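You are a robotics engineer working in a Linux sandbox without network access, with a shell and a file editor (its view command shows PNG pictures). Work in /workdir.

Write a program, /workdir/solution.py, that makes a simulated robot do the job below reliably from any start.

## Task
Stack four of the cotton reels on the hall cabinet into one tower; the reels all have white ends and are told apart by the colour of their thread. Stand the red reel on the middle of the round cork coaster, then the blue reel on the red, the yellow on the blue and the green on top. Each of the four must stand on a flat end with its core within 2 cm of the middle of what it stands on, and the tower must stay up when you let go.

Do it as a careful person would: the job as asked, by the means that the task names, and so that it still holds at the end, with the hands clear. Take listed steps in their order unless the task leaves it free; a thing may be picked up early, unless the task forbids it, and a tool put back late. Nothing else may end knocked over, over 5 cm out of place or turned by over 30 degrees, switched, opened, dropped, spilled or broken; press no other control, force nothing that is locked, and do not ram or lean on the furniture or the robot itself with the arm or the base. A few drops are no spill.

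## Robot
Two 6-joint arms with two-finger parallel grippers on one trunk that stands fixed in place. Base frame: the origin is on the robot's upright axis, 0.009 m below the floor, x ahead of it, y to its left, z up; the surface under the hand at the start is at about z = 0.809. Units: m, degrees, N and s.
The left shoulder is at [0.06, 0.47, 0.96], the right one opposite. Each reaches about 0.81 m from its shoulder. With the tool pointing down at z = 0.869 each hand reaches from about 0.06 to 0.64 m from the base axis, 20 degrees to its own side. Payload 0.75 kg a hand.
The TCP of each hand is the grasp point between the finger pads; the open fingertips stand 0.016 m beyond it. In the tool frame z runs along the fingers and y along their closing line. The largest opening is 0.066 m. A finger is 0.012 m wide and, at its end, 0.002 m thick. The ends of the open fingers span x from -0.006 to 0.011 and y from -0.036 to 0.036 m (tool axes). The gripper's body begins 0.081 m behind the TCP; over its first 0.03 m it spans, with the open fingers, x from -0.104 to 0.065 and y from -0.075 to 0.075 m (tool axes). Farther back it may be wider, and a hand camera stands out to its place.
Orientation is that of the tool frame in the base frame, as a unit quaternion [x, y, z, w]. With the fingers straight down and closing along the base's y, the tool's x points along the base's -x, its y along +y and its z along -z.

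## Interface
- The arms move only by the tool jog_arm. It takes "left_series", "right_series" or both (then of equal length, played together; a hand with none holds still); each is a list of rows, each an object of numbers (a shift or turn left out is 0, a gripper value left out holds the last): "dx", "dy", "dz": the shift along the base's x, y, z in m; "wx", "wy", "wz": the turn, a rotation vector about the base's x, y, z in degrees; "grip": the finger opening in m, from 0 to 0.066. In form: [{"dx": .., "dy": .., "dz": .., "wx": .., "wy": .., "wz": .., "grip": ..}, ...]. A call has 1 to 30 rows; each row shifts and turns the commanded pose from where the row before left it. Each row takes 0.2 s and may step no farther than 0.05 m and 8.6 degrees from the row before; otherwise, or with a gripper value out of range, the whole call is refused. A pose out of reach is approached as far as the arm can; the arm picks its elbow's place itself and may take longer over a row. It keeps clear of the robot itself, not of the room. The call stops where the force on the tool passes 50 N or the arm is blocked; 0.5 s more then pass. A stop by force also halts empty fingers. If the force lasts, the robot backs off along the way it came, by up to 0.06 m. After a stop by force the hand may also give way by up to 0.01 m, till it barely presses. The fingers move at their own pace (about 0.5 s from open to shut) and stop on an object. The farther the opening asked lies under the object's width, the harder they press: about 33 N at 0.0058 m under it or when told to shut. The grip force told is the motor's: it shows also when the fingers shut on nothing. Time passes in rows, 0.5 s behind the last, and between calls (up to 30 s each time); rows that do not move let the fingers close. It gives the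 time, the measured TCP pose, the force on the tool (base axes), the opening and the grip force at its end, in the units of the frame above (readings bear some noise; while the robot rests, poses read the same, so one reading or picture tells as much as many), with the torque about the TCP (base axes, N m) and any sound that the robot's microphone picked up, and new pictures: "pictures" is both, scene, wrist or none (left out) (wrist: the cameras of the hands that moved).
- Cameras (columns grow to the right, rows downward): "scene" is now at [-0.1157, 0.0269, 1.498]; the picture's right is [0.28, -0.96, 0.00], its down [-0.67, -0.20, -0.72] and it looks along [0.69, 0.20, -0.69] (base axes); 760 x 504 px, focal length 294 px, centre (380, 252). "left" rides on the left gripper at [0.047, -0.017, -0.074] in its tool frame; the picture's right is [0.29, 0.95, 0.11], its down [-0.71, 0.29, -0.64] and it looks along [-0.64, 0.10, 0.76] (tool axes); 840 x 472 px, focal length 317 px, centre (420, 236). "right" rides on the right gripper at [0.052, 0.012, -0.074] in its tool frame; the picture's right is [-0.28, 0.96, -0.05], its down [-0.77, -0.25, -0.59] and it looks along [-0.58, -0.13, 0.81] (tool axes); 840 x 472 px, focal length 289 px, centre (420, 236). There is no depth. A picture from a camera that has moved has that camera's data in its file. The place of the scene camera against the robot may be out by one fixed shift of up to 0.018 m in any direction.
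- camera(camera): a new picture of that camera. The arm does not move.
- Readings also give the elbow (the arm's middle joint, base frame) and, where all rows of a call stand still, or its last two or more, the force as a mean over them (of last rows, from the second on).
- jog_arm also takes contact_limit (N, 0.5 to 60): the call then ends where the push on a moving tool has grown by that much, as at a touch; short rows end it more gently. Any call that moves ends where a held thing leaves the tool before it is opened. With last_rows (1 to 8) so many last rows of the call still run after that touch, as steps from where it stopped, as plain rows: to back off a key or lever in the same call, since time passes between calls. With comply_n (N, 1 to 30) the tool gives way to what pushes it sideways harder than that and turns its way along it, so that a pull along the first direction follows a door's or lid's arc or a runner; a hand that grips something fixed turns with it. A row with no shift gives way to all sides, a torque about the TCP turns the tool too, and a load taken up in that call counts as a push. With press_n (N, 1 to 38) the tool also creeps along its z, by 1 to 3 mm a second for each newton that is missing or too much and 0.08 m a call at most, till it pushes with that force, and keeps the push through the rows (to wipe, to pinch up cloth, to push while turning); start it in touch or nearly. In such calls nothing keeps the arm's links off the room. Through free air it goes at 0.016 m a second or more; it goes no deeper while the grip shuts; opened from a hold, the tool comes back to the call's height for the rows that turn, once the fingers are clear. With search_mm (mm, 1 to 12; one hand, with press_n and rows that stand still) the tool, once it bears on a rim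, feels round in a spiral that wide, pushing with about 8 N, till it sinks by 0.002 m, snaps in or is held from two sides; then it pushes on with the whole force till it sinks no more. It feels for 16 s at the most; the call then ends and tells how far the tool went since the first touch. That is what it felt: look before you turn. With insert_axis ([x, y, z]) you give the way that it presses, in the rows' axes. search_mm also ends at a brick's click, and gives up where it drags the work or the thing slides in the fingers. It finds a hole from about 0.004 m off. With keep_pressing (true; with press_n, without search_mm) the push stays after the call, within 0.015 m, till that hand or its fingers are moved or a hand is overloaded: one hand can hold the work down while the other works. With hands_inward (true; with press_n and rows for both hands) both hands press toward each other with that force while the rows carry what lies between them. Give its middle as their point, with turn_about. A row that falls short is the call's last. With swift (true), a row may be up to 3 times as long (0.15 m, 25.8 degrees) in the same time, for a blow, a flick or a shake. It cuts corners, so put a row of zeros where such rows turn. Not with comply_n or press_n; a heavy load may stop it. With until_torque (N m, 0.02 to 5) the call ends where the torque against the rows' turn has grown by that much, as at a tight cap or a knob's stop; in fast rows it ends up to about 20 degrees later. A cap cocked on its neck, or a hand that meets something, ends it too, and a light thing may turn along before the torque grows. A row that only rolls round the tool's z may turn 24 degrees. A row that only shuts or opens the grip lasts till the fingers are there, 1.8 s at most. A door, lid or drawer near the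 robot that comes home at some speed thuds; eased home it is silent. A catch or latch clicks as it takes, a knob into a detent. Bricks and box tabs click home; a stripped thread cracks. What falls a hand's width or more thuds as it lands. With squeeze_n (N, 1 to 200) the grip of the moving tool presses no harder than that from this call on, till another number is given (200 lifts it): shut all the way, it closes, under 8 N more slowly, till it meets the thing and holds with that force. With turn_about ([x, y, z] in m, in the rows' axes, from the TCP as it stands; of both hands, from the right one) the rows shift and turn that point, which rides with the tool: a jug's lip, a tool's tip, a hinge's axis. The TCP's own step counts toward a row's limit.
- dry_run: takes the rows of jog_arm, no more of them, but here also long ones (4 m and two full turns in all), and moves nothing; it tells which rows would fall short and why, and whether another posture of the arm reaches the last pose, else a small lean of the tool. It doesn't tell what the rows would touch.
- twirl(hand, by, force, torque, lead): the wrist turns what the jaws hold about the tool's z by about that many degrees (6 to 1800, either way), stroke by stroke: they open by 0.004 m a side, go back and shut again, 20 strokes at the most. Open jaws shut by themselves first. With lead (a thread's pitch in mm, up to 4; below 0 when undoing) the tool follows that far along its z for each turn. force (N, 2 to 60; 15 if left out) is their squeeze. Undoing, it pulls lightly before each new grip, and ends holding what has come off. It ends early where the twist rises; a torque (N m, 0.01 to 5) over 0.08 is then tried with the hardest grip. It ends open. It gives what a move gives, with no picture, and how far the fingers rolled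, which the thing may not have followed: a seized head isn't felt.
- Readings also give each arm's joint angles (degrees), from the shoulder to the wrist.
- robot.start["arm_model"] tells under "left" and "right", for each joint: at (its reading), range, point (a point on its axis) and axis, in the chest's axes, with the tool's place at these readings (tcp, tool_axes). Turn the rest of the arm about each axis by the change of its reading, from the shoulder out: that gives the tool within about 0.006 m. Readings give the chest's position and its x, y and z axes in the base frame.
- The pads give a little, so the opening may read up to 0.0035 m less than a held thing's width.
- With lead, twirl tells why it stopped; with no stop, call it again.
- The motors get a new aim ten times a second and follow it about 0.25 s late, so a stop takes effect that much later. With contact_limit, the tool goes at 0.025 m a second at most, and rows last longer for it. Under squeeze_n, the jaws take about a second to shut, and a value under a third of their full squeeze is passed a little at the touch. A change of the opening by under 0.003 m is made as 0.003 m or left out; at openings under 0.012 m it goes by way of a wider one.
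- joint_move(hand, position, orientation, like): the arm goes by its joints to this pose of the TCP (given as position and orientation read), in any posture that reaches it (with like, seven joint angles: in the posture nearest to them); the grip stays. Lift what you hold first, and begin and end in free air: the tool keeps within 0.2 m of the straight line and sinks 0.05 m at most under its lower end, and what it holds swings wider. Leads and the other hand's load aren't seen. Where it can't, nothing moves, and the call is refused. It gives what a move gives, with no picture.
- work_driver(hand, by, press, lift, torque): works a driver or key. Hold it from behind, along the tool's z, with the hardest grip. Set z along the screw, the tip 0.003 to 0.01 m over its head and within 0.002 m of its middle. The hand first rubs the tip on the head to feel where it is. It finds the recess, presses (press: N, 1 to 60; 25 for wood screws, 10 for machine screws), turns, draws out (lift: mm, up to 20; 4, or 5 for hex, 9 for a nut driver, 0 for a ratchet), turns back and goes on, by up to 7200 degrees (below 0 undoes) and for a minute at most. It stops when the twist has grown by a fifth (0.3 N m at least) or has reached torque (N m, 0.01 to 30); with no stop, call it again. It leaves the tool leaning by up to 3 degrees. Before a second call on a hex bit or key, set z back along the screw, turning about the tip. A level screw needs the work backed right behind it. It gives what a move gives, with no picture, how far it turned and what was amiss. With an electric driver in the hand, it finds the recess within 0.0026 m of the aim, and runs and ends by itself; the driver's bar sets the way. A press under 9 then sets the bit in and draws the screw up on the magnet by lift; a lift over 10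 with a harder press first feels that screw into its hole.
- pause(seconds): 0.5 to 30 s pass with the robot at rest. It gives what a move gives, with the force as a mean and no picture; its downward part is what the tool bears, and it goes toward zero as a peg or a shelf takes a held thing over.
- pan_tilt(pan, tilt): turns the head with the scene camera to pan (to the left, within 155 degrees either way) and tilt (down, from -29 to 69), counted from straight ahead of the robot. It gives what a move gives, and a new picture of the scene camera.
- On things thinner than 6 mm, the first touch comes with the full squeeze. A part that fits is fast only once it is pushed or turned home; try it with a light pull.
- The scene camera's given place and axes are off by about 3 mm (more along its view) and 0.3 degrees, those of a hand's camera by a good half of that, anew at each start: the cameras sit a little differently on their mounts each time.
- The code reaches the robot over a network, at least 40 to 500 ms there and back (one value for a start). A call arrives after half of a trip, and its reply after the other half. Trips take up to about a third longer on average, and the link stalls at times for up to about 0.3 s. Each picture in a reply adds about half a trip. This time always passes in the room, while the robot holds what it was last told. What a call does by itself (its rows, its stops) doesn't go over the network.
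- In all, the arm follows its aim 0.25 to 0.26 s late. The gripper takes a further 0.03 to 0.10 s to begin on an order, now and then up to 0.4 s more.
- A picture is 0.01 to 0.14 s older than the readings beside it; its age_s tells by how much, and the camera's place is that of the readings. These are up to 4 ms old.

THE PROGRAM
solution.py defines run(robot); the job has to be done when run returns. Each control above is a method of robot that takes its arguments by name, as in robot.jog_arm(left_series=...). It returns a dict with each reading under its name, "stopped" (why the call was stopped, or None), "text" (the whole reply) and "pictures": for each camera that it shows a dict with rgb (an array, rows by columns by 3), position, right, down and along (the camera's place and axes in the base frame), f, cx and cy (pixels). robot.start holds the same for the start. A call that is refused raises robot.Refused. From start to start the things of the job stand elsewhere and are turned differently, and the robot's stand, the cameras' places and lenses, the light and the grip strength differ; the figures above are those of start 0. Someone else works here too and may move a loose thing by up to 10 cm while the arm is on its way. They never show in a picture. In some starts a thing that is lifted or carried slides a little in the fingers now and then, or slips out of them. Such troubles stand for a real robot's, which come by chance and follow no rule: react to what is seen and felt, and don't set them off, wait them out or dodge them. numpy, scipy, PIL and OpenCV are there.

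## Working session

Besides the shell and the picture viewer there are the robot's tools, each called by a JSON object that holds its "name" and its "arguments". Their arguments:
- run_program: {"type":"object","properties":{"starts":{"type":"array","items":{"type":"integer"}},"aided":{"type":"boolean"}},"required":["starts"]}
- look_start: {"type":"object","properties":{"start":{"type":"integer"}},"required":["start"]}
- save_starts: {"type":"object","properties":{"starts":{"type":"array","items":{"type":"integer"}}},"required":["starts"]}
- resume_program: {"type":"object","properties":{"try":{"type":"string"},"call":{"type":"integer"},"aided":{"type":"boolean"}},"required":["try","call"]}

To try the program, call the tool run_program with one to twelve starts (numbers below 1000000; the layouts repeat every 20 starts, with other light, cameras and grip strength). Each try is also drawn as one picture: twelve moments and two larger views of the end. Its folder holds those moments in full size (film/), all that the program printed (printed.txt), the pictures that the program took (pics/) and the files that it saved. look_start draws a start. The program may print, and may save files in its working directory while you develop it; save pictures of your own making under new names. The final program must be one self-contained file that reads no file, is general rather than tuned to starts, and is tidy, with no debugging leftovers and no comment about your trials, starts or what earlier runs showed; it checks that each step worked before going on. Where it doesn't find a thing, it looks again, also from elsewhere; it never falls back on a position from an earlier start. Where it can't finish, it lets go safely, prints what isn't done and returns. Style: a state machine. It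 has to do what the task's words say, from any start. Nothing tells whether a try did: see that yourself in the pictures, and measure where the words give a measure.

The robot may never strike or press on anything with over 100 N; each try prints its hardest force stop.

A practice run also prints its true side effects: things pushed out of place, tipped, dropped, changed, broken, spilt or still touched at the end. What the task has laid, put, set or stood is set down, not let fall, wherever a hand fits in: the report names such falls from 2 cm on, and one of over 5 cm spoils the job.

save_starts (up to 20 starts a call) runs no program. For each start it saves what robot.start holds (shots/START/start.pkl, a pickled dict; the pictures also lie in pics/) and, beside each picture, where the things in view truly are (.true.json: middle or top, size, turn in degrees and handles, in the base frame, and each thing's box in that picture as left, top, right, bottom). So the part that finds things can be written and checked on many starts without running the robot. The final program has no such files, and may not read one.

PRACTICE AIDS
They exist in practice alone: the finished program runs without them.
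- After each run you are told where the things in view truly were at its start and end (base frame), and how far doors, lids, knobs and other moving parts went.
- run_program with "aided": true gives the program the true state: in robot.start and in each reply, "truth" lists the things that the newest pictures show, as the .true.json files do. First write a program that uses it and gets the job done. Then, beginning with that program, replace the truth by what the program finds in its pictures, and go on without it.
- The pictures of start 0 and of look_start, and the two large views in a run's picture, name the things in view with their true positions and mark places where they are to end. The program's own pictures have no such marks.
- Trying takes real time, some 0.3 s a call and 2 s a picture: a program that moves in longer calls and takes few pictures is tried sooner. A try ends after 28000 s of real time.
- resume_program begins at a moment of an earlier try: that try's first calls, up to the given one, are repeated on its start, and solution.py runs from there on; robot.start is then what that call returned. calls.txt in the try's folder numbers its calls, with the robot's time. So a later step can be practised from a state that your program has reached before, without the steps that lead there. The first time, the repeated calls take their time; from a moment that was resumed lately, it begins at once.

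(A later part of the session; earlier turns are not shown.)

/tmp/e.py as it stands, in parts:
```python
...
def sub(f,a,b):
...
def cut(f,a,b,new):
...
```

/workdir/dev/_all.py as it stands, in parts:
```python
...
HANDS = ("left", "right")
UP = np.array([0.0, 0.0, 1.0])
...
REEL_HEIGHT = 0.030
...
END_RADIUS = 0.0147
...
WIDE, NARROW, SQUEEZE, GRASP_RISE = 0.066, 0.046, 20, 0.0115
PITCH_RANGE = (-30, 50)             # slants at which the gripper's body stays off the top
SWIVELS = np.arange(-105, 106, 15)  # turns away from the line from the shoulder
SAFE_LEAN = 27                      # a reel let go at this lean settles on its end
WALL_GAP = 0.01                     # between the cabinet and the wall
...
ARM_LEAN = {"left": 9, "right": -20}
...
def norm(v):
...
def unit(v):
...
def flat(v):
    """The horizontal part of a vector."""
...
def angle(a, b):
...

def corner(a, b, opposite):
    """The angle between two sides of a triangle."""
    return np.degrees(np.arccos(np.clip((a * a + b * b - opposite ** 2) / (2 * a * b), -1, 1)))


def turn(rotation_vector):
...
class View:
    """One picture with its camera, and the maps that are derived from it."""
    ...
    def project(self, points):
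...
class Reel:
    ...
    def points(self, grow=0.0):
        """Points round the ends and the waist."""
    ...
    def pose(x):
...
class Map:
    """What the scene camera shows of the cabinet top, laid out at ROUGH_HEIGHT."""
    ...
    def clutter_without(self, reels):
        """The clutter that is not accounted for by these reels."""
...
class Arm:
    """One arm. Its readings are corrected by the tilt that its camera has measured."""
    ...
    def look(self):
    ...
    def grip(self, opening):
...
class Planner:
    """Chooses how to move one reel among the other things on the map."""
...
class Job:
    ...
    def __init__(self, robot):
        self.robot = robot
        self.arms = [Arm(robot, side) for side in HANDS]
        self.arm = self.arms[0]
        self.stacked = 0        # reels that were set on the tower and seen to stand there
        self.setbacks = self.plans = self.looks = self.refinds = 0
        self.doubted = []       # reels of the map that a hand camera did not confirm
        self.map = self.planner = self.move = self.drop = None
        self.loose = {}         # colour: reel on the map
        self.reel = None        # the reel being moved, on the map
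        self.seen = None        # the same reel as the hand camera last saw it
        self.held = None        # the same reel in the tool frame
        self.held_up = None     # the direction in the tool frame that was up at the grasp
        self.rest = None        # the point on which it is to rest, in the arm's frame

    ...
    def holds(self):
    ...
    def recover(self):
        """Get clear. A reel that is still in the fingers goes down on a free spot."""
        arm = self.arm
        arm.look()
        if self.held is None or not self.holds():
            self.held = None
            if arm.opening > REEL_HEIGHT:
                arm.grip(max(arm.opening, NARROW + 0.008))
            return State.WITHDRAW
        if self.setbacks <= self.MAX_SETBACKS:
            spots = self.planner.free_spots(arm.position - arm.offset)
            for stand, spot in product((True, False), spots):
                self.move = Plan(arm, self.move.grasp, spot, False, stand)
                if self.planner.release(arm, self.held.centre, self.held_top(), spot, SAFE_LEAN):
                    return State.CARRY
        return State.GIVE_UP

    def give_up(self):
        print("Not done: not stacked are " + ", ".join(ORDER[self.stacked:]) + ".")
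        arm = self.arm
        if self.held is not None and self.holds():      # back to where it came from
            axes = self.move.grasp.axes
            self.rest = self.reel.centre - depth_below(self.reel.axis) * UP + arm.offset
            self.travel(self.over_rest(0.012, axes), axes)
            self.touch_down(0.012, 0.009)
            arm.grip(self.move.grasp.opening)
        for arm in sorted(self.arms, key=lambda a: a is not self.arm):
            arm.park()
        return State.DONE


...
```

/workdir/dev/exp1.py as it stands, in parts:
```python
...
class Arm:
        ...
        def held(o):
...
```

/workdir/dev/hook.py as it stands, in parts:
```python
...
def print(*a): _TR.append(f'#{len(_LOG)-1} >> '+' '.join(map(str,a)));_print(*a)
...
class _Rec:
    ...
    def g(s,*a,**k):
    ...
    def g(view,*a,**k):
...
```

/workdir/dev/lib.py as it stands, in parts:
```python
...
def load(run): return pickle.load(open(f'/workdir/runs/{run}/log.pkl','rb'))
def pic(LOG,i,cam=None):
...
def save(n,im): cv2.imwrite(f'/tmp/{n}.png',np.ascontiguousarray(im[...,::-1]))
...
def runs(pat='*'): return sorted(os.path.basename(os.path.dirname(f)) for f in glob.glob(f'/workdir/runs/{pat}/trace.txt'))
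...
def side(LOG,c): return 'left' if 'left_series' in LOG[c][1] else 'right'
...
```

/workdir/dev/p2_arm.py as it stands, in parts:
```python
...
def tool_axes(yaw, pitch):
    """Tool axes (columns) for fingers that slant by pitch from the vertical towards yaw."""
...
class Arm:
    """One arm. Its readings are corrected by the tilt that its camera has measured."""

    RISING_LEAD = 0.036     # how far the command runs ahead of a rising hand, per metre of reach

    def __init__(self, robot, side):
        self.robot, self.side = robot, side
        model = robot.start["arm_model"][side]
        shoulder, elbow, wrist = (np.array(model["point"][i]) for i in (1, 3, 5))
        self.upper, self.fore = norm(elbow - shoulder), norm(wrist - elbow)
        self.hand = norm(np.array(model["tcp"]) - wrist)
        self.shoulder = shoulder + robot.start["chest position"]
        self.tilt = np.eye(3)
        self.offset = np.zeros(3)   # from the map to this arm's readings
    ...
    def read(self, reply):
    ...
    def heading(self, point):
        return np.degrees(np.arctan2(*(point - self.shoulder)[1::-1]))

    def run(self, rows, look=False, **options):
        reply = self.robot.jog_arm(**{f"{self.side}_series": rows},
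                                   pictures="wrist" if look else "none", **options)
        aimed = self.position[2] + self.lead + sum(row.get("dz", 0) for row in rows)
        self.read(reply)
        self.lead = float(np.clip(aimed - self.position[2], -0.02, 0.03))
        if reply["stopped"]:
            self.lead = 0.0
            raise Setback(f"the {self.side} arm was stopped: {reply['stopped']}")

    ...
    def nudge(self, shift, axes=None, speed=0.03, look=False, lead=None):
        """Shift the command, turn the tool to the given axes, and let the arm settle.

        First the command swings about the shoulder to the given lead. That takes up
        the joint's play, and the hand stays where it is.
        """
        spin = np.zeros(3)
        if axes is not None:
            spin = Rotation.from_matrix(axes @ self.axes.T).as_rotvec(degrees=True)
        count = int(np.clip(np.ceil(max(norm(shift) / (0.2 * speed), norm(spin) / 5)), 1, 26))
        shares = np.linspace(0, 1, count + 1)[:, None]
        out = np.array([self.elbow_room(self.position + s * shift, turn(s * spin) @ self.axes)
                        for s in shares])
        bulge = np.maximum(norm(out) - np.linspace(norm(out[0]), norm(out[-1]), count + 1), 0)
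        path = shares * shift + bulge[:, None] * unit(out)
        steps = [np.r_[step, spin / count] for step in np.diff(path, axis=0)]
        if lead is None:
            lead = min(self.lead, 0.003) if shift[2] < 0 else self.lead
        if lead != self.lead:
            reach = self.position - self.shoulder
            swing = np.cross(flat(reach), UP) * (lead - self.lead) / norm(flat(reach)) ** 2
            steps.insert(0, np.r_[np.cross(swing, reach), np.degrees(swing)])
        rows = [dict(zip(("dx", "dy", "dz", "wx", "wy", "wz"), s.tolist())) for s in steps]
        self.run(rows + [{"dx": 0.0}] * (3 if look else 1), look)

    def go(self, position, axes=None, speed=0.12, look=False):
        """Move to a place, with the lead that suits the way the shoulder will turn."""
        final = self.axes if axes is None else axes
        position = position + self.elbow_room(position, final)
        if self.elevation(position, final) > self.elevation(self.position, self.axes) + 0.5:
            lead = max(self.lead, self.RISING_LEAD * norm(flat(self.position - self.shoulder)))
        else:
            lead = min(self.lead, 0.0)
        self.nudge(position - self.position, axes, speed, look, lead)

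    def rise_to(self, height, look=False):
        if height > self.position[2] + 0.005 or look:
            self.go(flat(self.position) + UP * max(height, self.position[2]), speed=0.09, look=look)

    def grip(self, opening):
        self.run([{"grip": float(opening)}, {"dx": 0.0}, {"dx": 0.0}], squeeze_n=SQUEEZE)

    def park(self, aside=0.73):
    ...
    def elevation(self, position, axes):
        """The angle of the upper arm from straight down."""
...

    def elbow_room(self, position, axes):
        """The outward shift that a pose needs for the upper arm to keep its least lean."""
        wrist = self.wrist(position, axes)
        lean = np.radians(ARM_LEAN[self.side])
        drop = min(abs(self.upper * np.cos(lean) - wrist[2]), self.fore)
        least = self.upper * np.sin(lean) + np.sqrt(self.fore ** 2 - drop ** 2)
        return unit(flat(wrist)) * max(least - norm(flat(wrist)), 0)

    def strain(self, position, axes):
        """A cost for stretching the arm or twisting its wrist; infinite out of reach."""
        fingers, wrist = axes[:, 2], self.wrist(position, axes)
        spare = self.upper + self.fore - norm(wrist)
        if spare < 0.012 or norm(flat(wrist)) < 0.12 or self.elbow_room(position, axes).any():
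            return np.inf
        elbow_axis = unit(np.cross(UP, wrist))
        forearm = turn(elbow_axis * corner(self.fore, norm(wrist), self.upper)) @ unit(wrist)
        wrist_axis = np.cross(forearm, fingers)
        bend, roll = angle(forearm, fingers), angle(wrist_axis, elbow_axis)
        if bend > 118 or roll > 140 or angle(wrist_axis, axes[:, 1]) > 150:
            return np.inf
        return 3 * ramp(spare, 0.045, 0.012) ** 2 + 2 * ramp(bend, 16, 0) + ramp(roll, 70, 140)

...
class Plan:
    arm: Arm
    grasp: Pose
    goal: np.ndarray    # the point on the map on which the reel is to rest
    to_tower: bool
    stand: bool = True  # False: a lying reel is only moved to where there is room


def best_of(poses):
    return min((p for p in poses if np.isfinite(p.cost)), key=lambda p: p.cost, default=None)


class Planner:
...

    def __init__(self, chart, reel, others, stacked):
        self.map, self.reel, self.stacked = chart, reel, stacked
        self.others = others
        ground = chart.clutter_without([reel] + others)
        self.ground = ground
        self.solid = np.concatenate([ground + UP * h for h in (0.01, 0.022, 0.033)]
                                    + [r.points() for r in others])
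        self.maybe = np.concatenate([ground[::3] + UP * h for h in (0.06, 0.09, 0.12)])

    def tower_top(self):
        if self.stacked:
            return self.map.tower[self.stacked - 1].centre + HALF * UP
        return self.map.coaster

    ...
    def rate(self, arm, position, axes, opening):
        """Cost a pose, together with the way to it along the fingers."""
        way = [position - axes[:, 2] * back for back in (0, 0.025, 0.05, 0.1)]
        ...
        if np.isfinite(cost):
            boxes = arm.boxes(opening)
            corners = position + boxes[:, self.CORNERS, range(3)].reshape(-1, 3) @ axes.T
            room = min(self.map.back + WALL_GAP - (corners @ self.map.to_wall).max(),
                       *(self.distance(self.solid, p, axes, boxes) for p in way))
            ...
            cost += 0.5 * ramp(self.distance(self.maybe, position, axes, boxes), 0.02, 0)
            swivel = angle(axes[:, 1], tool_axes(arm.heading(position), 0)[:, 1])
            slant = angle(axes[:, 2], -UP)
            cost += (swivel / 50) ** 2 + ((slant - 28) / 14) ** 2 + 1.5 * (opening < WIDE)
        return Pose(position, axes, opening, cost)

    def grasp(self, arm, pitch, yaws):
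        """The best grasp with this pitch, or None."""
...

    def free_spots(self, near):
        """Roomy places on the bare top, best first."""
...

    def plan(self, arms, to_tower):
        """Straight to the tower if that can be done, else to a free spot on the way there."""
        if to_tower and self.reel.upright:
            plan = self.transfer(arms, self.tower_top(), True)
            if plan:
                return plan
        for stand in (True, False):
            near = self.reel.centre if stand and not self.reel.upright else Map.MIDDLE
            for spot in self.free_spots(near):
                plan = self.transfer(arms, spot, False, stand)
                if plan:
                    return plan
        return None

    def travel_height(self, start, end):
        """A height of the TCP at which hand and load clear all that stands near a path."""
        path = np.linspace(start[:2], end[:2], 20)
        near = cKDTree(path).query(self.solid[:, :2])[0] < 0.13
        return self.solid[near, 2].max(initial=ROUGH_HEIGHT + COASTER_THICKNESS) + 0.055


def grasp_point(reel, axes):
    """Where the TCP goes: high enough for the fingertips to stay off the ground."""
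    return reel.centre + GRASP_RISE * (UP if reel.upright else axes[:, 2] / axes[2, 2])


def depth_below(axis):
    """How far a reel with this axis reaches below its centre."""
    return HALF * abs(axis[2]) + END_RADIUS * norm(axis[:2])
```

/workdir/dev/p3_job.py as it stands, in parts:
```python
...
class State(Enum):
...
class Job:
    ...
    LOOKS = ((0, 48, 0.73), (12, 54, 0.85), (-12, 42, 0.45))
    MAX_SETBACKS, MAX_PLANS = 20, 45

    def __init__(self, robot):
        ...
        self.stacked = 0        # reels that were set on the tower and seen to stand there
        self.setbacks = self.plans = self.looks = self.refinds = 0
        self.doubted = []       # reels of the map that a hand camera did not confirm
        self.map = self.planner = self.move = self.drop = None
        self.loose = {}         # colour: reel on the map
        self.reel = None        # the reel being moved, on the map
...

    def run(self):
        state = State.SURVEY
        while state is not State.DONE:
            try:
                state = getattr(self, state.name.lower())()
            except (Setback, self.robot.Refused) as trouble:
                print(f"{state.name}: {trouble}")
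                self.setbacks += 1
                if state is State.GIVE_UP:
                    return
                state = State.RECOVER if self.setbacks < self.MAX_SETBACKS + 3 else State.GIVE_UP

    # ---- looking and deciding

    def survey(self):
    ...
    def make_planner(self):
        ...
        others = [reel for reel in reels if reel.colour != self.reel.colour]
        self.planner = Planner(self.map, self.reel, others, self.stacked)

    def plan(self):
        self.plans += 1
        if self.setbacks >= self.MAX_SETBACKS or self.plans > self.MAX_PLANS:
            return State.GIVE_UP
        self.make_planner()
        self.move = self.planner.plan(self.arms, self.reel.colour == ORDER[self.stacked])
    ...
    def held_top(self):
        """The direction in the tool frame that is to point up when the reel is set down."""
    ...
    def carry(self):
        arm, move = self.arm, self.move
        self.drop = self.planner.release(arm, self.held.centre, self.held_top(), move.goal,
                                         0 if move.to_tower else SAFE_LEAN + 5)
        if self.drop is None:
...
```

```bash
cd /workdir && cat dev/hook.py dev/trouble.py dev/e.py dev/lib.py dev/moves.py dev/t_lying.py; ls; ls tries 2>/dev/null | tail -40
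```

```text
# ======== development recorder
import pickle as _pk, time as _tm, traceback as _tb
_LOG=[];_EV=[];_TR=[];_print=print
def print(*a): _TR.append(f'#{len(_LOG)-1} >> '+' '.join(map(str,a)));_print(*a)
def _mm(v): return '['+' '.join('%.1f'%(1e3*x) for x in v)+']'
class _Rec:
    def __init__(s,r): s._r=r;s.start=r.start;s.Refused=r.Refused;s.keep('start',{},r.start)
    def keep(s,n,k,o):
        c={a:b for a,b in o.items() if a not in('pictures','text')}
        c['pictures']={m:{a:(b if a!='rgb' else cv2.imencode('.png',b)[1]) for a,b in p.items()} for m,p in (o.get('pictures') or {}).items()}
        _LOG.append((n,k,c))
    def __getattr__(s,n):
        def f(**k):
            o=getattr(s._r,n)(**k);s.keep(n,k,o);return o
        return f
def _true(p,name='cotton reel'):
    T=[t for t in _LOG[-1][2].get('truth') or [] if t['name']==name]
    if not T: return None
    return min(T,key=lambda t:norm(np.array(t['centre'])-p))
def _err(p,name='cotton reel'):
    t=_true(p,name)
    return '' if t is None else f' err {_mm(p-t["centre"])} tilt {t["tilt"]}'
def _wrap(name,show):
    f=getattr(Job,name)
    def g(s,*a,**k):
        r=f(s,*a,**k)
        try: _TR.append(f'#{len(_LOG)-1} {name}: {show(s,r)}')
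        except AttributeError: pass
        return r
    setattr(Job,name,g)
def _rl(r): return f'{r.colour} {_mm(r.centre)} s{r.score:.2f} lean {angle(r.axis,UP):.1f}'
def _ps(a,p): return f'pitch {np.degrees(np.arctan2(-p.axes[2,0],-p.axes[2,2])):.0f} swivel {np.degrees(np.arctan2(-p.axes[0,1],p.axes[1,1]))-a.heading(p.position):.0f} open {p.opening} cost {p.cost:.1f}'
_wrap('draw_map',lambda s,r:f'coaster {None if s.map.coaster is None else _mm(s.map.coaster)} tower {[round(float(t.score),2) for t in s.map.tower]} '+'; '.join(_rl(x) for x in s.loose.values()))
_wrap('plan',lambda s,r:f'{r.name} {s.reel.colour} {s.arm.side} {_ps(s.arm,s.move.grasp)} tower {s.move.to_tower} stand {s.move.stand}')
_wrap('sight',lambda s,r:f'{r.name} {_rl(s.seen)} offset {_mm(s.arm.offset)} tilt {angle(s.arm.tilt[:,2],UP):.1f}'+_err(s.seen.centre))
_wrap('see_standing',lambda s,r:f'tool {_mm(s.arm.to_tool(s.seen.centre))} s{s.seen.score:.2f} lean {angle(s.seen.axis,UP):.1f} lead {1e3*s.arm.lead:.0f}'+_err(s.seen.centre))
_wrap('see_held',lambda s,r:f'tool {_mm(s.held.centre)} s{s.seen.score:.2f} lean {angle(s.seen.axis,UP):.1f} w {s.arm.opening} lead {1e3*s.arm.lead:.0f}'+_err(s.seen.centre))
_wrap('see_rest',lambda s,r:f'{r} miss {_mm(s.rest+HALF*UP-s.seen.centre)}'+(_err(s.rest-HALF*UP) if s.stacked else _err(s.rest-.003*UP,'coaster')))
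_wrap('carry',lambda s,r:f'{r.name} {_ps(s.arm,s.drop)} rest-goal {_mm(s.rest-s.move.goal-s.arm.offset)}')
_wrap('touch_down',lambda s,r:f'lead {1e3*s.arm.lead:.1f}')
for _n in('stack','refind','recover','search','grasp','release'): _wrap(_n,lambda s,r:r.name)
def _tap(name):
    f=globals()[name]
    def g(view,*a,**k):
        r=f(view,*a,**k);d=lambda x:vars(x).copy() if isinstance(x,Reel) else x
        _EV.append(dict(fn=name,by=_tb.extract_stack()[-2].name,call=len(_LOG)-1,place=view.place.copy(),axes=view.axes.copy(),a=[d(x) for x in a],k={n:d(x) for n,x in k.items()},r=d(r)));return r
    globals()[name]=g
for _n in('fit_reel','search_reel','find_coaster'): _tap(_n)
def run(robot):
    try: Job(_Rec(robot)).run()
    finally:
        _pk.dump((_LOG,_EV),open('log.pkl','wb'));open('trace.txt','w').write('\n'.join(_TR)+'\n')


# ======== staged mishaps (practice only)
_rng=np.random.default_rng(0);_done=set();_run0=run
def _once(k):
    if k in _done or k not in STAGED: return False
    _done.add(k);_TR.append(f'#{len(_LOG)-1} ***** staged {k}');return True
def _shift(a=.03,b=.1):
    d=turn(UP*_rng.uniform(0,360))[:,0]*_rng.uniform(a,b);_TR.append(f'shift {_mm(d)}');return d
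def _pre(name,f):
    g=getattr(Job,name)
    def h(s,*a,**k): f(s);return g(s,*a,**k)
    setattr(Job,name,h)
def _stale(s):
    c=s.reel.colour
    if _once('stale '+c):
        while True:
            d=_shift()
            if s.map.on_top(s.reel.centre+d,.04): break
        s.map.clutter=s.map.clutter_without([s.reel]);s.reel=s.reel.moved(d)
    if _once('goal '+c):
        while True:
            d=_shift()
            if s.map.on_top(s.map.coaster+d,.07): break
        s.map.coaster=s.map.coaster+d;s.map.tower=[t.moved(d) for t in s.map.tower]
def _late(s):
    if _once('late '+s.reel.colour): s.seen=s.seen.moved(_shift(.015,.06))
def _drop(s):
    a=s.arm;c=s.reel.colour
    if _once('lay '+c):
        a.go(a.position-.022*UP,turn(UP*_rng.uniform(-50,50))@turn(a.axes[:,1]*55)@a.axes)
    elif _once('drop '+c):
        a.go(a.position+.01*UP+flat(s.move.goal-s.reel.centre)*_rng.uniform(0,.5))
    else: return
    a.grip(.04);a.grip(0.0);raise Setback('staged slip')
def _hide():
    g=Job.draw_map
    def h(s,*a):
        g(s,*a)
        for c in ORDER:
            if 'hide '+c in STAGED: s.loose.pop(c,None)
        if 'hide coaster' in STAGED and not s.stacked: s.map.coaster=None
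    Job.draw_map=h
_pre('plan',_stale);_pre('grasp',_late);_pre('carry',_drop);_hide()
def run(robot):
    global _rng
    _rng=np.random.default_rng(int(1e4*abs(robot.start['left_position'][0]))+int(robot.start['pictures']['scene']['f']));_run0(robot)
import re
def sub(f,a,b):
    s=open(f).read(); assert s.count(a)==1,(f,a,s.count(a)); open(f,'w').write(s.replace(a,b))
H,V,A,J=('/workdir/dev/'+n+'.py' for n in('p0_head','p1_vision','p2_arm','p3_job'))
def cut(f,a,b,new):
    s=open(f).read();i=s.index(a);j=s.index(b,i);open(f,'w').write(s[:i]+new+s[j:])
import sys,pickle,numpy as np,cv2
sys.path.insert(0,'/workdir')
src=''.join(open(f'/workdir/dev/{p}.py').read() for p in('p0_head','p1_vision','p2_arm','p3_job'))
exec(compile(src,'/workdir/dev/_all.py','exec'))
open('/workdir/dev/_all.py','w').write(src)
np.set_printoptions(precision=4,suppress=True,linewidth=170)
def load(run): return pickle.load(open(f'/workdir/runs/{run}/log.pkl','rb'))
def pic(LOG,i,cam=None):
    P=LOG[i][2]['pictures']; cam=cam or list(P)[0]
    p=dict(P[cam]); p['rgb']=cv2.imdecode(p['rgb'],1); return p
def evview(LOG,e):
    i=e['call']
    while not LOG[i][2]['pictures']: i-=1
    cam=list(LOG[i][2]['pictures'])[0]
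    v=View(pic(LOG,i),far=cam=='scene'); v.place=e['place'];v.axes=e['axes'];return v
def R(d): return Reel(**d) if isinstance(d,dict) else d
def draw(im,v,r,col,k=1,o=(0,0)):
    px,_=outline(v,r.centre[None],r.axis[None])
    for p in px[0]: cv2.circle(im,tuple(np.round((p+.5-o)*k).astype(int)),2,col,-1)
def save(n,im): cv2.imwrite(f'/tmp/{n}.png',np.ascontiguousarray(im[...,::-1]))
def show(run,c,size=150,k=2,fns=('fit_reel','search_reel'),full=False):
    LOG,EV=load(run) if isinstance(run,str) else run
    es=[e for e in EV if e['call']==c and e['by']!='search_reel'];v=evview(LOG,es[0]);im=pic(LOG,c)['rgb']
    rs=[R(e['r']) for e in es if e['fn'] in fns and e['r']]
    if full: o=np.zeros(2,int);k=1;im=im.copy()
    else:
        o=np.clip(np.mean([v.project(r.centre) for r in rs],0)-size/2,0,[840-size,472-size]).astype(int)
        im=cv2.resize(im[o[1]:o[1]+size,o[0]:o[0]+size],None,fx=k,fy=k,interpolation=cv2.INTER_CUBIC)
        im=(255*(im/255.)**.65).astype(np.uint8)
    for e in es:
        v.place,v.axes=e['place'],e['axes']
        if e['fn']=='find_coaster':
            p=e['r'] if e['r'] is not None else e['a'][0]
            for q in v.project(p+COASTER_RADIUS*RING): cv2.circle(im,tuple(np.round((q+.5-o)*k).astype(int)),1,(0,255,0) if e['r'] is not None else (255,0,0),-1)
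        elif e['r']:
            r=R(e['r'])
            for q in outline(v,r.centre[None],r.axis[None])[0][0]: cv2.circle(im,tuple(np.round((q+.5-o)*k).astype(int)),1,(255,0,255),-1)
    return im
import glob,os
def runs(pat='*'): return sorted(os.path.basename(os.path.dirname(f)) for f in glob.glob(f'/workdir/runs/{pat}/trace.txt'))
def true(LOG,c,p,name='cotton reel',within=.03):
    T=[t for t in LOG[c][2].get('truth') or [] if t['name']==name]
    if not T: return None
    t=min(T,key=lambda t:norm(np.array(t['centre'])-p))
    return t if norm(np.array(t['centre'])-p)<within else None
def side(LOG,c): return 'left' if 'left_series' in LOG[c][1] else 'right'
def tcp(LOG,c):
    s=side(LOG,c);o=LOG[c][2];return np.array(o[s+'_position']),Rotation.from_quat(o[s+'_orientation']).as_matrix()
def sview(s):
    p=dict(s['pic']);p['rgb']=cv2.imdecode(p['rgb'],1);v=View(p);v.place,v.axes=s['place'],s['axes'];return v
def dataset(*kinds): return [s for s in pickle.load(open('/workdir/dev/set.pkl','rb')) if s['kind'] in kinds]
import sys;sys.path.insert(0,'/workdir/dev')
from lib import *
for a in sys.argv[1:]:
    run,c0,c1=a.split(':');LOG,EV=load(run);print(run);p0=tcp(LOG,int(c0))[0]
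    for c in range(int(c0),int(c1)+1):
        n,k,o=LOG[c]
        if n!='jog_arm': continue
        s=side(LOG,c);rows=k[s+'_series'];d=[sum(r.get(q,0) for r in rows) for q in('dx','dy','dz')]
        f=lambda v:' '.join('%6.1f'%x for x in v)
        print(c,'cmd',f(1e3*np.array(d)),'| pos',f(1e3*(tcp(LOG,c)[0]-p0)),'| F',f(o[s+'_ft_force']),'w',o[s+'_gripper_width'])
import sys;sys.path.insert(0,'/workdir/dev')
import os;os.environ['OMP_NUM_THREADS']=os.environ['OPENBLAS_NUM_THREADS']='1'
from lib import *
import re,time,types
from multiprocessing import Pool
cv2.setNumThreads(1)
def one(run):
    LOG,EV=load(run);rng=np.random.default_rng(int(run[9:]));out=[]
    st=dict(LOG[0][2]);st['pictures']={c:pic(LOG,0,c) for c in st['pictures']}
    arms=[Arm(types.SimpleNamespace(start=st),s) for s in HANDS]
    for c in [i for i,l in enumerate(LOG) if l[0]=='pan_tilt'][:4]:
        M=Map(View(pic(LOG,c),far=True));n=len(M.tower)
        loose={k:v[0] for k,v in M.candidates.items()};r0=loose[ORDER[n]];others=M.tower+[r for r in loose.values() if r is not r0]
        M.clutter=M.clutter_without([r0])
        for k in range(2):
            while True:
                p=np.array([rng.uniform(.2,.65),rng.uniform(-.2,.3),ROUGH_HEIGHT+HALF])
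                if M.on_top(p,.015) and norm(flat(M.clutter-p)).min()>.02 and norm(flat(M.coaster-p))>.04: break
            a=rng.uniform(0,180);r=Reel(r0.colour,p,turn(UP*a)[:,0] if sys.argv[2]=='lying' else UP);steps=[];t0=time.time()
            for j in range(5):
                P=Planner(M,r,others,n);pl=P.plan(arms,True)
                if pl is None: steps.append('NONE');break
                if pl.to_tower: steps.append('tower');break
                g=pl.grasp;cen=(r.centre-g.position)@g.axes;ax=r.axis@g.axes
                d=P.release(pl.arm,cen,ax if pl.stand else UP@g.axes,pl.goal,SAFE_LEAN)
                steps.append(f"{'stand' if pl.stand else 'shift'}({angle(d.axes@ax*np.sign((d.axes@ax)[2]),UP):.0f})")
                r=Reel(r.colour,pl.goal+HALF*UP,UP if pl.stand else unit(flat(d.axes@ax)))
            out.append((steps,f'{run} n{n} {p[:2]} wall {M.back-p@M.to_wall:.3f} room {norm(flat(M.clutter-p)).min():.3f} a{a:.0f} {time.time()-t0:.0f}s'))
    return out
with Pool(2) as p: O=sum(p.map(one,runs(sys.argv[1])),[])
from collections import Counter
print(Counter(' '.join(o[0]) for o in O))
for s,l in O:
    if s[-1]!='tower': print(s,l)
dev
pics
runs
shots
solution.py
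start0
```

```bash
cd /workdir && ls runs | tail -30 | tr '\n' ' '; cp dev/e.py /tmp/e.py; cat > /tmp/oor.py <<'E'
import sys;sys.path.insert(0,'/workdir/dev')
from lib import *
for run in runs(sys.argv[1]):
    LOG,EV=load(run);n=0
    for c,(nm,k,o) in enumerate(LOG):
        for key in o:
            if 'reach' in key or 'short' in key:
                s=side(LOG,c)
                print(run,c,key[:22],str(o[key])[:130],np.round(o[s+'_position'],3),np.round(o[s+'_joint angles']));n+=1
    keys=set(k for l in LOG for k in l[2])
    print(run,'n',n,len(LOG))
print(sorted(keys))
E
python /tmp/oor.py '01[0145]*' | cut -c1-260 | head -90
```

```text
008_start7 008_start8 008_start9 009_start12 010_start10 010_start12 010_start13 010_start15 010_start16 010_start17 010_start19 010_start9 011_start104 011_start125 011_start146 011_start167 011_start188 011_start20 011_start211 011_start234 011_start258 011_start41 011_start62 011_start83 015_start314 015_start323 015_start326 015_start334 015_start340 015_start356 010_start10 n 0 191
010_start12 n 0 117
010_start13 n 0 114
010_start15 n 0 111
010_start16 n 0 125
010_start17 n 0 118
010_start19 n 0 128
010_start9 n 0 147
011_start104 n 0 110
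011_start125 n 0 115
011_start146 n 0 129
011_start167 n 0 113
011_start188 n 0 109
011_start20 n 0 116
011_start211 n 0 117
011_start234 n 0 117
011_start258 n 0 125
011_start41 n 0 121
011_start62 n 0 120
011_start83 n 0 115
015_start314 49 right hand out of reac row 10 (row 10: joint 2 at its end (1 is at the shoulder); short by 0.002 m and 4.0 degrees) [ 0.502 -0.054  0.859] [ 45.  67.   0.  15.  -5.  95. -16.]
015_start314 53 right hand out of reac row 2 (row 2: the arm is stretched; short by 0.017 m and 0.0 degrees) [ 0.502 -0.053  0.863] [ 45.  68.   0.  14.  -5.  96. -17.]
015_start314 54 right hand out of reac row 1 (row 1: the arm is stretched; short by 0.01 m and 0.0 degrees) [ 0.5   -0.054  0.868] [ 45.  68.   0.  12.  -5.  97. -17.]
015_start314 n 3 395
015_start323 52 left hand out of reach row 3 (row 3: the arm is stretched; short by 0.009 m and 0.0 degrees) [0.374 0.031 0.892] [ 51.  67.   0.  12.  12. 117.  36.]
015_start323 53 left hand out of reach row 2 (row 2: the arm is stretched; short by 0.008 m and 0.0 degrees) [0.375 0.031 0.89 ] [ 50.  67.   0.  11.  12. 117.  36.]
015_start323 n 2 210
015_start326 52 right hand out of reac row 3 (row 3: the arm is stretched; short by 0.008 m and 0.0 degrees) [ 0.44  -0.113  0.931] [ 49.  63.   0.  14. -19. 123. -47.]
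015_start326 n 1 346
015_start334 50 right hand out of reac row 12 (row 12: joint 2 at its end (1 is at the shoulder); short by 0.002 m and 5.0 degrees) [ 0.502 -0.049  0.859] [ 45.  68.   0.  14.  -5.  95. -12.]
015_start334 54 right hand out of reac row 2 (row 2: the arm is stretched; short by 0.019 m and 0.0 degrees) [ 0.502 -0.049  0.859] [ 45.  68.   0.  14.  -5.  94. -12.]
015_start334 55 right hand out of reac row 1 (row 1: the arm is stretched; short by 0.009 m and 0.0 degrees) [ 0.503 -0.049  0.869] [ 45.  67.   0.  15.  -5.  94. -12.]
015_start334 n 3 248
015_start340 n 0 30
015_start356 n 0 30
['arm_model', 'chest axes', 'chest position', 'head pan, tilt', "left joints allow a turn about the tool's z of", 'left_elbow', 'left_ft_force', 'left_ft_torque', 'left_grasp_force', 'left_gripper_width', 'left_joint angles', 'left_mean force', 'left_orientati
```

```bash
cd /workdir && cat > /tmp/lead.py <<'E'
import sys;sys.path.insert(0,'/workdir/dev')
from lib import *
D=[]
for run in runs(sys.argv[1]):
    LOG,EV=load(run)
    z={s:LOG[0][2][s+'_position'][2] for s in HANDS};j={s:LOG[0][2][s+'_joint angles'][1] for s in HANDS}
    for c,(nm,k,o) in enumerate(LOG):
        if nm!='jog_arm': continue
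        s=side(LOG,c);z[s]+=sum(r.get('dz',0) for r in k[s+'_series'])
        D.append((o[s+'_joint angles'][1]-j[s],1e3*(z[s]-o[s+'_position'][2])));j[s]=o[s+'_joint angles'][1]
D=np.array(D)
for a,b in((-90,-10),(-10,-5),(-5,-3),(-3,-1),(-1,1),(1,3),(3,5),(5,10),(10,90)):
    m=(D[:,0]>=a)&(D[:,0]<b);print(a,b,m.sum(),np.percentile(D[m,1],[0,2,25,50,75,98,100]).round(1))
E
python /tmp/lead.py '01[01]*'
```

```text
-90 -10 151 [-7.4 -5.3 -0.8  2.1  4.1 21.9 28.2]
-10 -5 94 [ 5.2  7.9 11.9 15.3 18.7 27.  30.8]
-5 -3 71 [-1.   2.3 18.  22.5 27.3 31.7 34.4]
-3 -1 152 [ 0.2  4.  22.2 27.  30.1 35.  40.1]
-1 1 1134 [-10.3  -7.3  -3.    0.1   8.   25.   35.9]
1 3 307 [-10.4  -9.   -4.   -0.9   1.    3.9   5.1]
3 5 91 [-10.4  -8.6  -3.8  -1.8   0.6   4.    5. ]
5 10 176 [-10.3  -8.2  -2.3   0.2   1.6   4.    5.8]
10 90 155 [-9.9 -7.7 -2.4 -0.2  1.2  3.5  4.3]
```

```bash
cd /workdir && tail -12 runs/015_start326/trace.txt | cut -c1-220; ls runs/015_start326 runs/015_start326/film | head -30; cat > /tmp/w.py <<'E'
import sys;sys.path.insert(0,'/workdir/dev')
from lib import *
import types
LOG,EV=load('015_start326')
st=dict(LOG[0][2]);st['pictures']={c:pic(LOG,0,c) for c in st['pictures']}
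arms=[Arm(types.SimpleNamespace(start=st),s) for s in HANDS]
print(arms[0].upper,arms[0].fore,arms[0].hand,arms[0].shoulder)
c=[i for i,l in enumerate(LOG) if l[0]=='pan_tilt'][-1]
M=Map(View(pic(LOG,c),far=True));print(M.back,M.to_wall,M.front,M.coaster,len(M.tower),M.candidates)
print([(t['name'],t['centre']) for t in LOG[c][2]['truth']])
r=M.candidates['green'][0];print('wall',M.back-r.centre@M.to_wall)
im=pic(LOG,c)['rgb'];p=M.view.project(r.centre).astype(int)
save('w',cv2.resize(im[p[1]-70:p[1]+110,p[0]-130:p[0]+130],None,fx=4,fy=4,interpolation=cv2.INTER_CUBIC))
E
python /tmp/w.py
```

```text
#312 draw_map: coaster [403.2 -5.5 806.0] tower [0.69, 0.52, 0.79] 
#322 search: PLAN
#322 >> PLAN: no clear way to move the green reel
#324 recover: WITHDRAW
#327 draw_map: coaster [403.0 -5.8 806.0] tower [0.67, 0.53, 0.78] 
#327 search: SURVEY
#330 draw_map: coaster [403.2 -6.1 806.0] tower [0.71, 0.56, 0.77] 
#330 search: SURVEY
#333 draw_map: coaster [402.1 -5.4 806.0] tower [0.69, 0.49, 0.79] 
#345 >> Could not find: green
#345 search: GIVE_UP
#345 >> Not done: not stacked are green.
runs/015_start326:
calls.txt
film
film.png
log.pkl
pics
printed.txt
solution.py
trace.txt

runs/015_start326/film:
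00_0s.png
01_64s.png
02_117s.png
03_236s.png
04_399s.png
05_513s.png
06_576s.png
07_688s.png
08_765s.png
09_872s.png
10_882s.png
11_940s.png
0.3058316693869358 0.30004769620845284 0.19981811729670562 [0.06   0.4701 0.9601]
0.5320000000000004 [ 1.     -0.0087  0.    ] 0.21600000000000005 [ 0.402  -0.0054  0.806 ] 3 {'green': [Reel(colour='green', centre=array([0.5266, 0.1799, 0.815 ]), axis=array([0., 0., 1.]), score=np.float64(0.6137336622693972), sharpness=0.0)]}
[('cotton reel', [0.418, 0.002, 0.824]), ('coaster', [0.413, 0.002, 0.806]), ('cotton reel', [0.419, 0.0, 0.854]), ('cotton reel', [0.417, -0.001, 0.884]), ('cotton reel', [0.538, 0.187, 0.818]), ('cotton reel', [0.307, 0.225, 0.818]), ('key bowl', [0.363, -0.294, 0.818]), ('meter key', [0.328, 0.373, 0.812]), ('room thermostat dial', [0.519, -0.447, 1.333]), ('top hall cabinet drawer', [0.327, 0.005, 0.638])]
wall 0.006976349365698464
```

View /tmp/w.png

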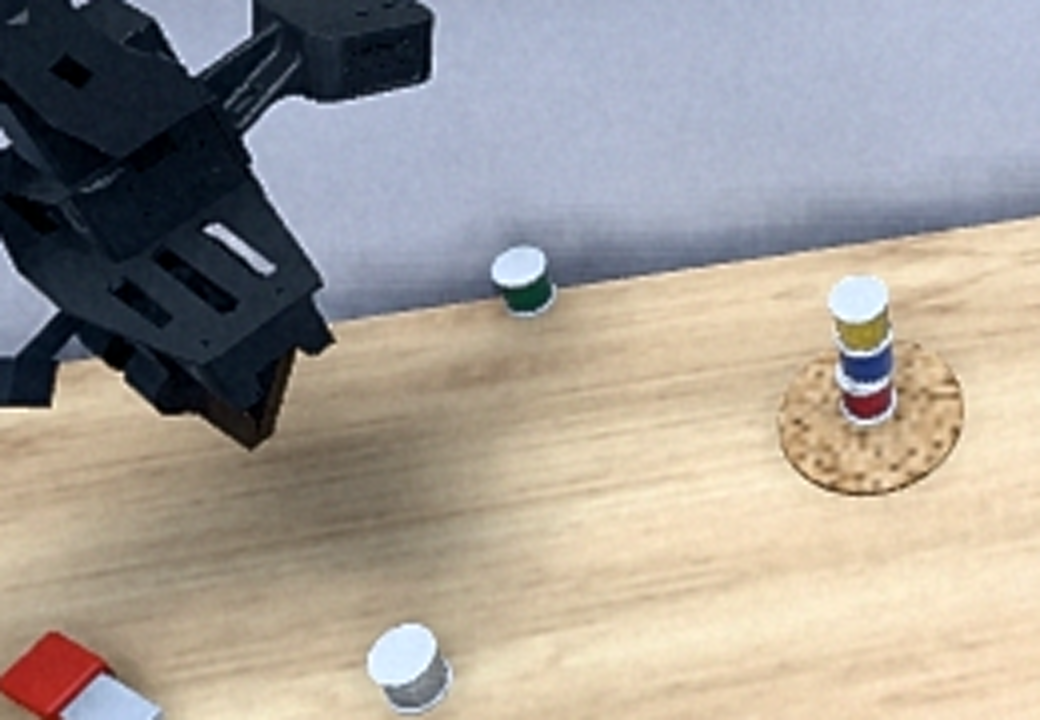

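```bash
cd /tmp && mkdir -p /workdir/dev/bak1 && cp /workdir/dev/p?_*.py /workdir/dev/bak1/ && cat > ed1.py <<'E'
from e import *
sub(H,'''def corner(a''','''def bearing(v):
    """The direction of a vector on the map, in degrees."""
    return np.degrees(np.arctan2(v[1], v[0]))


def corner(a''')
sub(A,'''        return np.degrees(np.arctan2(*(point - self.shoulder)[1::-1]))
''','''        return bearing(point - self.shoulder)

    def swivel(self, position, axes):
        """How far the hand is turned away from the line from the shoulder."""
        return (bearing(axes[:, 1]) - self.heading(position) + 90) % 360 - 180
''')
sub(A,'''        if reply["stopped"]:
            self.lead = 0.0
            raise''','''        if reply["stopped"] or "out of reach" in reply["text"]:
            self.lead = 0.0     # the robot has set its command anew
        if reply["stopped"]:
            raise''')
cut(A,'''    def go(self''','''    def rise_to''','''    def go(self, position, axes=None, speed=0.12, look=False):
        """Move to a place, with the lead that suits the way the shoulder will turn."""
        final = self.axes if axes is None else axes
        position = position + self.into_reach(position, final)
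        if abs(self.swivel(position, final) - self.swivel(self.position, self.axes)) > 130:
            halfway = (self.position + position) / 2    # the short way round may pass a stop
            self.nudge(halfway - self.position, tool_axes(self.heading(halfway), 15), speed)
        lift = self.elevation(position, final) - self.elevation(self.position, self.axes)
        if lift > 0.5:
            lead = max(self.lead, self.RISING_LEAD * norm(flat(self.position - self.shoulder)))
        else:
            lead = min(self.lead, 0.0)
        self.nudge(position - self.position, axes, speed, look, lead)
        if lift < -3:
            self.lead = float(np.clip(self.lead, *self.SINKING_LEAD))

''')
sub(A,'''per metre of reach
''','''per metre of reach
    SINKING_LEAD = (-0.012, 0.007)
''')
sub(A,'''        self.run([{"grip": float(opening)}, {"dx": 0.0}, {"dx": 0.0}], squeeze_n=SQUEEZE)''',
'''        self.run([{"grip": float(min(opening, WIDE))}, {"dx": 0.0}, {"dx": 0.0}], squeeze_n=SQUEEZE)''')
cut(A,'''    def elbow_room''','''    def strain''','''    def into_reach(self, position, axes):
        """The level shift that a pose needs for the arm to keep its least lean and some bend."""
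        wrist = self.wrist(position, axes)
        lean = np.radians(ARM_LEAN[self.side])
        drop = min(abs(self.upper * np.cos(lean) - wrist[2]), self.fore)
        least = self.upper * np.sin(lean) + np.sqrt(self.fore ** 2 - drop ** 2)
        most = np.sqrt(max((self.upper + self.fore - 0.008) ** 2 - wrist[2] ** 2, 0))
        distance = norm(flat(wrist))
        return unit(flat(wrist)) * (np.clip(distance, least, most) - distance)

''')
s=open(A).read().replace('elbow_room','into_reach');open(A,'w').write(s)
sub(A,'''        if spare < 0.012 or norm(flat(wrist)) < 0.12 or self.into_reach(position, axes).any():
            return np.inf
''','''        swivel = abs(self.swivel(position, axes))
        if (spare < 0.012 or norm(flat(wrist)) < 0.12 or swivel > 120
                or self.into_reach(position, axes).any()):
            return np.inf
''')
sub(A,'''            swivel = angle(axes[:, 1], tool_axes(arm.heading(position), 0)[:, 1])
            slant = angle(axes[:, 2], -UP)
''','''            swivel, slant = arm.swivel(position, axes), angle(axes[:, 2], -UP)
''')
sub(A,'''    stand: bool = True  # False: a lying reel is only moved to where there is room
''','''    stand: bool = True  # False: a lying reel is only moved
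    yaw: float = None   # how the hand is to face as it lets go, where that matters
''')
cut(A,'''    def __init__(self, chart''','''    def tower_top''','''    def __init__(self, chart, reel, others, stacked, shunned):
        self.map, self.reel, self.stacked, self.shunned = chart, reel, stacked, shunned
        self.wall = max(chart.back, reel.centre @ chart.to_wall + END_RADIUS) + WALL_GAP
        self.ground = chart.clutter_without([reel] + others)
        self.solid = np.concatenate([self.ground + UP * h for h in (0.01, 0.022, 0.033)]
                                    + [r.points() for r in others])
        self.maybe = np.concatenate([self.ground[::3] + UP * h for h in (0.06, 0.09, 0.12)])

''')
sub(A,'''self.map.back + WALL_GAP - (corners''','''self.wall - (corners''')
sub(A,'''1.5 * (opening < WIDE)
''','''1.5 * (opening < WIDE)
            cost += sum(1.5 for pose in self.shunned if norm(pose.position - position) < 0.02
                        and angle(pose.axes[:, 0], axes[:, 0]) < 20)
''')
cut(A,'''    def grasp(self, arm, pitch''','''    def free_spots''','''    def grasps(self, arms, reel, stand=True):
        """The best grasp of a reel for each arm and pitch that allows one, with that arm."""
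        by_thread = bearing(reel.axis) + np.array([0, 180])
        found = []
        for arm in arms:
            if reel.upright:
                ways = product(range(15, 51, 5), [arm.heading(reel.centre) + SWIVELS])
            elif stand:     # from beyond it, so that the hand can tip forward and raise it
                ways = product((-30, -22, -14), [by_thread])
            else:
                ways = product((-15, 0, 15, 28, 40, 50), [by_thread, by_thread + 90])
            for pitch, yaws in ways:
                tools = [tool_axes(yaw, pitch) for yaw in yaws]
                grasp = best_of(self.rate(arm, grasp_point(reel, axes), axes, opening)
                                for axes, opening in product(tools, (WIDE, NARROW)))
                if grasp is not None:
                    found.append((arm, grasp))
        return found

    def release(self, plan, centre, up, lean=SAFE_LEAN):
        """The best pose to let go of a held reel (centre and up in the tool frame), or None."""
        yaws = plan.arm.heading(plan.goal) + SWIVELS if plan.yaw is None else [plan.yaw]
        poses = []
        for x, _, z in (up, -up):
            level = np.degrees(np.arctan2(-x, -z))
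            pitch = np.clip(level, *PITCH_RANGE)
            if abs(pitch - level) > (0 if plan.to_tower else lean) + 0.1:
                continue
            for yaw, opening in product(yaws, (WIDE, NARROW)):
                axes = tool_axes(yaw, pitch)
                position = plan.goal + UP * depth_below(axes @ up) - axes @ centre
                poses.append(self.rate(plan.arm, position, axes, opening))
                poses[-1].cost += (abs(pitch - level) / 12) ** 2
        return best_of(poses)

    def cheapest(self, plans):
        """The plan whose grasp and release cost least, or None."""
        for plan in plans:
            grasp = plan.grasp
            up = self.reel.axis if plan.stand and not self.reel.upright else UP
            release = self.release(plan, (self.reel.centre - grasp.position) @ grasp.axes,
                                   up @ grasp.axes)
            plan.cost += np.inf if release is None else grasp.cost + release.cost
        return best_of(plans)

''')
sub(A,'''where that matters
''','''where that matters
    cost: float = 0.0
''')
sub(A,'''def best_of(poses):
    return min((p for p in poses if np.isfinite(p.cost)), key=lambda p: p.cost, default=None)''',
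'''def best_of(options):
    return min((o for o in options if np.isfinite(o.cost)), key=lambda o: o.cost, default=None)''')
cut(A,'''    def plan(self, arms''','''    def travel_height''','''    def plan(self, arms, to_tower):
        """Straight to the tower if that can be done, else to a free spot on the way there."""
        upright, grasps = self.reel.upright, self.grasps(arms, self.reel)
        goals = [(spot, False) for spot in self.free_spots(Map.MIDDLE if upright else self.reel.centre)]
        if to_tower and upright:
            goals.insert(0, (self.tower_top(), True))
        for goal in goals:
            plan = self.cheapest([Plan(*grasp, *goal) for grasp in grasps])
            if plan is not None:
                return plan
        return None if upright else self.plan_shift(arms)

    def plan_shift(self, arms):
        """Move a lying reel to where, and turn it so that, it can be stood up."""
        lies = []
        for arm in arms:
            spots = self.free_spots((2 * Map.MIDDLE + arm.shoulder) / 3)
            for spot, by in product(spots, range(0, 180, 15)):
                reel = Reel(self.reel.colour, spot + END_RADIUS * UP, turn(UP * by) @ self.reel.axis)
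                grasp = best_of(grasp for _, grasp in self.grasps([arm], reel))
                if grasp is not None:
                    lies += [(grasp.cost, spot, by), (grasp.cost, spot, by + 180)]
        lies = sorted(lies, key=lambda lie: lie[0])[:80]
        return self.cheapest([
            Plan(arm, grasp, spot, False, False, bearing(grasp.axes[:, 1]) - 90 + by, cost)
            for arm, grasp in self.grasps(arms, self.reel, stand=False) for cost, spot, by in lies])

''')
# job
cut(J,'''    MAX_SETBACKS, MAX_PLANS''','''    def __init__''','''    MAX_SETBACKS, MAX_STEPS = 22, 450

''')
sub(J,'''self.setbacks = self.plans = self.looks = self.refinds = 0
''','''self.looks = self.refinds = 0
''')
sub(J,'''did not confirm
''','''did not confirm
        self.shunned = []       # poses at which a step did not work
''')
cut(J,'''    def run(self):''','''    # ---- looking''','''    def run(self):
        state, steps, setbacks = State.SURVEY, 0, 0
        while state is not State.DONE:
            steps += 1
            if steps > self.MAX_STEPS or setbacks > self.MAX_SETBACKS:
                state = State.GIVE_UP
            try:
                state = getattr(self, state.name.lower())()
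            except (Setback, self.robot.Refused) as trouble:
                print(f"{state.name}: {trouble}")
                setbacks += 1
                state = State.DONE if state is State.GIVE_UP else State.RECOVER

''')
sub(J,'''others, self.stacked)''','''others, self.stacked, self.shunned)''')
sub(J,'''        self.plans += 1
        if self.setbacks >= self.MAX_SETBACKS or self.plans > self.MAX_PLANS:
            return State.GIVE_UP
''','')
sub(J,'''self.planner.release(arm, self.held.centre, self.held_top(), move.goal,
                                         0 if move.to_tower else SAFE_LEAN + 5)''','''self.planner.release(move, self.held.centre, self.held_top(), SAFE_LEAN + 5)''')
E
python ed1.py; cd /workdir; grep -n "lean" dev/p2_arm.py dev/p3_job.py | head -20
```

```text
dev/p2_arm.py:146:        """The level shift that a pose needs for the arm to keep its least lean and some bend."""
dev/p2_arm.py:148:        lean = np.radians(ARM_LEAN[self.side])
dev/p2_arm.py:149:        drop = min(abs(self.upper * np.cos(lean) - wrist[2]), self.fore)
dev/p2_arm.py:150:        least = self.upper * np.sin(lean) + np.sqrt(self.fore ** 2 - drop ** 2)
dev/p2_arm.py:274:    def release(self, plan, centre, up, lean=SAFE_LEAN):
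dev/p2_arm.py:281:            if abs(pitch - level) > (0 if plan.to_tower else lean) + 0.1:
```

```bash
cd /tmp && cat > ed2.py <<'E'
from e import *
sub(A,'up, lean=SAFE_LEAN):','up, slack=0.1):')
sub(A,'(0 if plan.to_tower else lean) + 0.1:','(0 if plan.to_tower else SAFE_LEAN) + slack:')
sub(J,'self.held_top(), SAFE_LEAN + 5)','self.held_top(), slack=5)')
cut(J,'''        if self.held is None or not self.holds():''','''    def give_up''','''        if self.held is None or not self.holds():
            self.held = None
            if arm.opening > REEL_HEIGHT:
                arm.grip(max(arm.opening, NARROW + 0.008))
            return State.WITHDRAW
        spots = self.planner.free_spots(arm.position - arm.offset)
        for stand, spot in product((True, False), spots):
            self.move = Plan(arm, self.move.grasp, spot, False, stand)
            if self.planner.release(self.move, self.held.centre, self.held_top()) is not None:
                return State.CARRY
        return State.GIVE_UP

''')
sub(J,'''        arm = self.arm
        arm.look()
        if self.held is None or''','''        arm = self.arm
        arm.look()
        self.shunned.append((arm.position - arm.offset, arm.axes))
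        if self.held is None or''')
sub(J,'# poses at which','# tool poses at which')
sub(A,'''            cost += sum(1.5 for pose in self.shunned if norm(pose.position - position) < 0.02
                        and angle(pose.axes[:, 0], axes[:, 0]) < 20)
''','''            failures = sum(norm(flat(place - position)) < 0.13 and angle(tool[:, 0], axes[:, 0]) < 20
                           for place, tool in self.shunned)
            cost += 2 * max(failures - 1, 0)
''')
E
python ed2.py; cd /workdir; python - <<'E'
s=open('dev/t_lying.py').read()
s=s.replace("Planner(M,r,others,n)","Planner(M,r,others,n,[])").replace("P.release(pl.arm,cen,ax if pl.stand else UP@g.axes,pl.goal,SAFE_LEAN)","P.release(pl,cen,ax if pl.stand else UP@g.axes)")
s=s.replace("for s,l in O:","print(max(float(l.split()[-1][:-1]) for s,l in O))\nfor s,l in O:")
open('dev/t_lying.py','w').write(s)
E
grep -n "Planner(\|\.release(\|elbow_room" dev/t_*.py dev/play.py; nproc; time python dev/t_lying.py '011*' lying; time python dev/t_lying.py '011*' standing
```

```text
dev/t_lying.py:21:                P=Planner(M,r,others,n,[]);pl=P.plan(arms,True)
dev/t_lying.py:25:                d=P.release(pl,cen,ax if pl.stand else UP@g.axes)
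dev/t_plan.py:14:        P=Planner(m,loose[k],loose[k+1:]+m.tower,k);p=P.plan(arms,True)
dev/t_plan.py:18:            r=P.release(p.arm,(loose[k].centre-p.grasp.position)@p.grasp.axes,UP@p.grasp.axes,p.goal)
2
Counter({'stand(10) tower': 38, 'shift(90) stand(10) tower': 18, 'shift(90) stand(18) tower': 14, 'stand(18) tower': 11, 'stand(26) tower': 8, 'shift(90) stand(26) tower': 4, 'NONE': 3})
6.0
['NONE'] 011_start104 n3 [ 0.5443 -0.0108] wall 0.018 room 0.029 a53 2s
['NONE'] 011_start20 n2 [ 0.566  -0.1975] wall 0.015 room 0.061 a59 2s
['NONE'] 011_start62 n3 [0.4804 0.0189] wall 0.121 room 0.032 a34 1s
Counter({'tower': 94, 'NONE': 2})
2.0
['NONE'] 011_start104 n3 [ 0.5443 -0.0108] wall 0.018 room 0.029 a53 0s
['NONE'] 011_start20 n2 [ 0.566  -0.1975] wall 0.015 room 0.061 a59 1s
real	2m1.046s
user	3m38.863s
sys	0m1.001s

real	0m55.974s
user	1m48.151s
sys	0m1.020s
```

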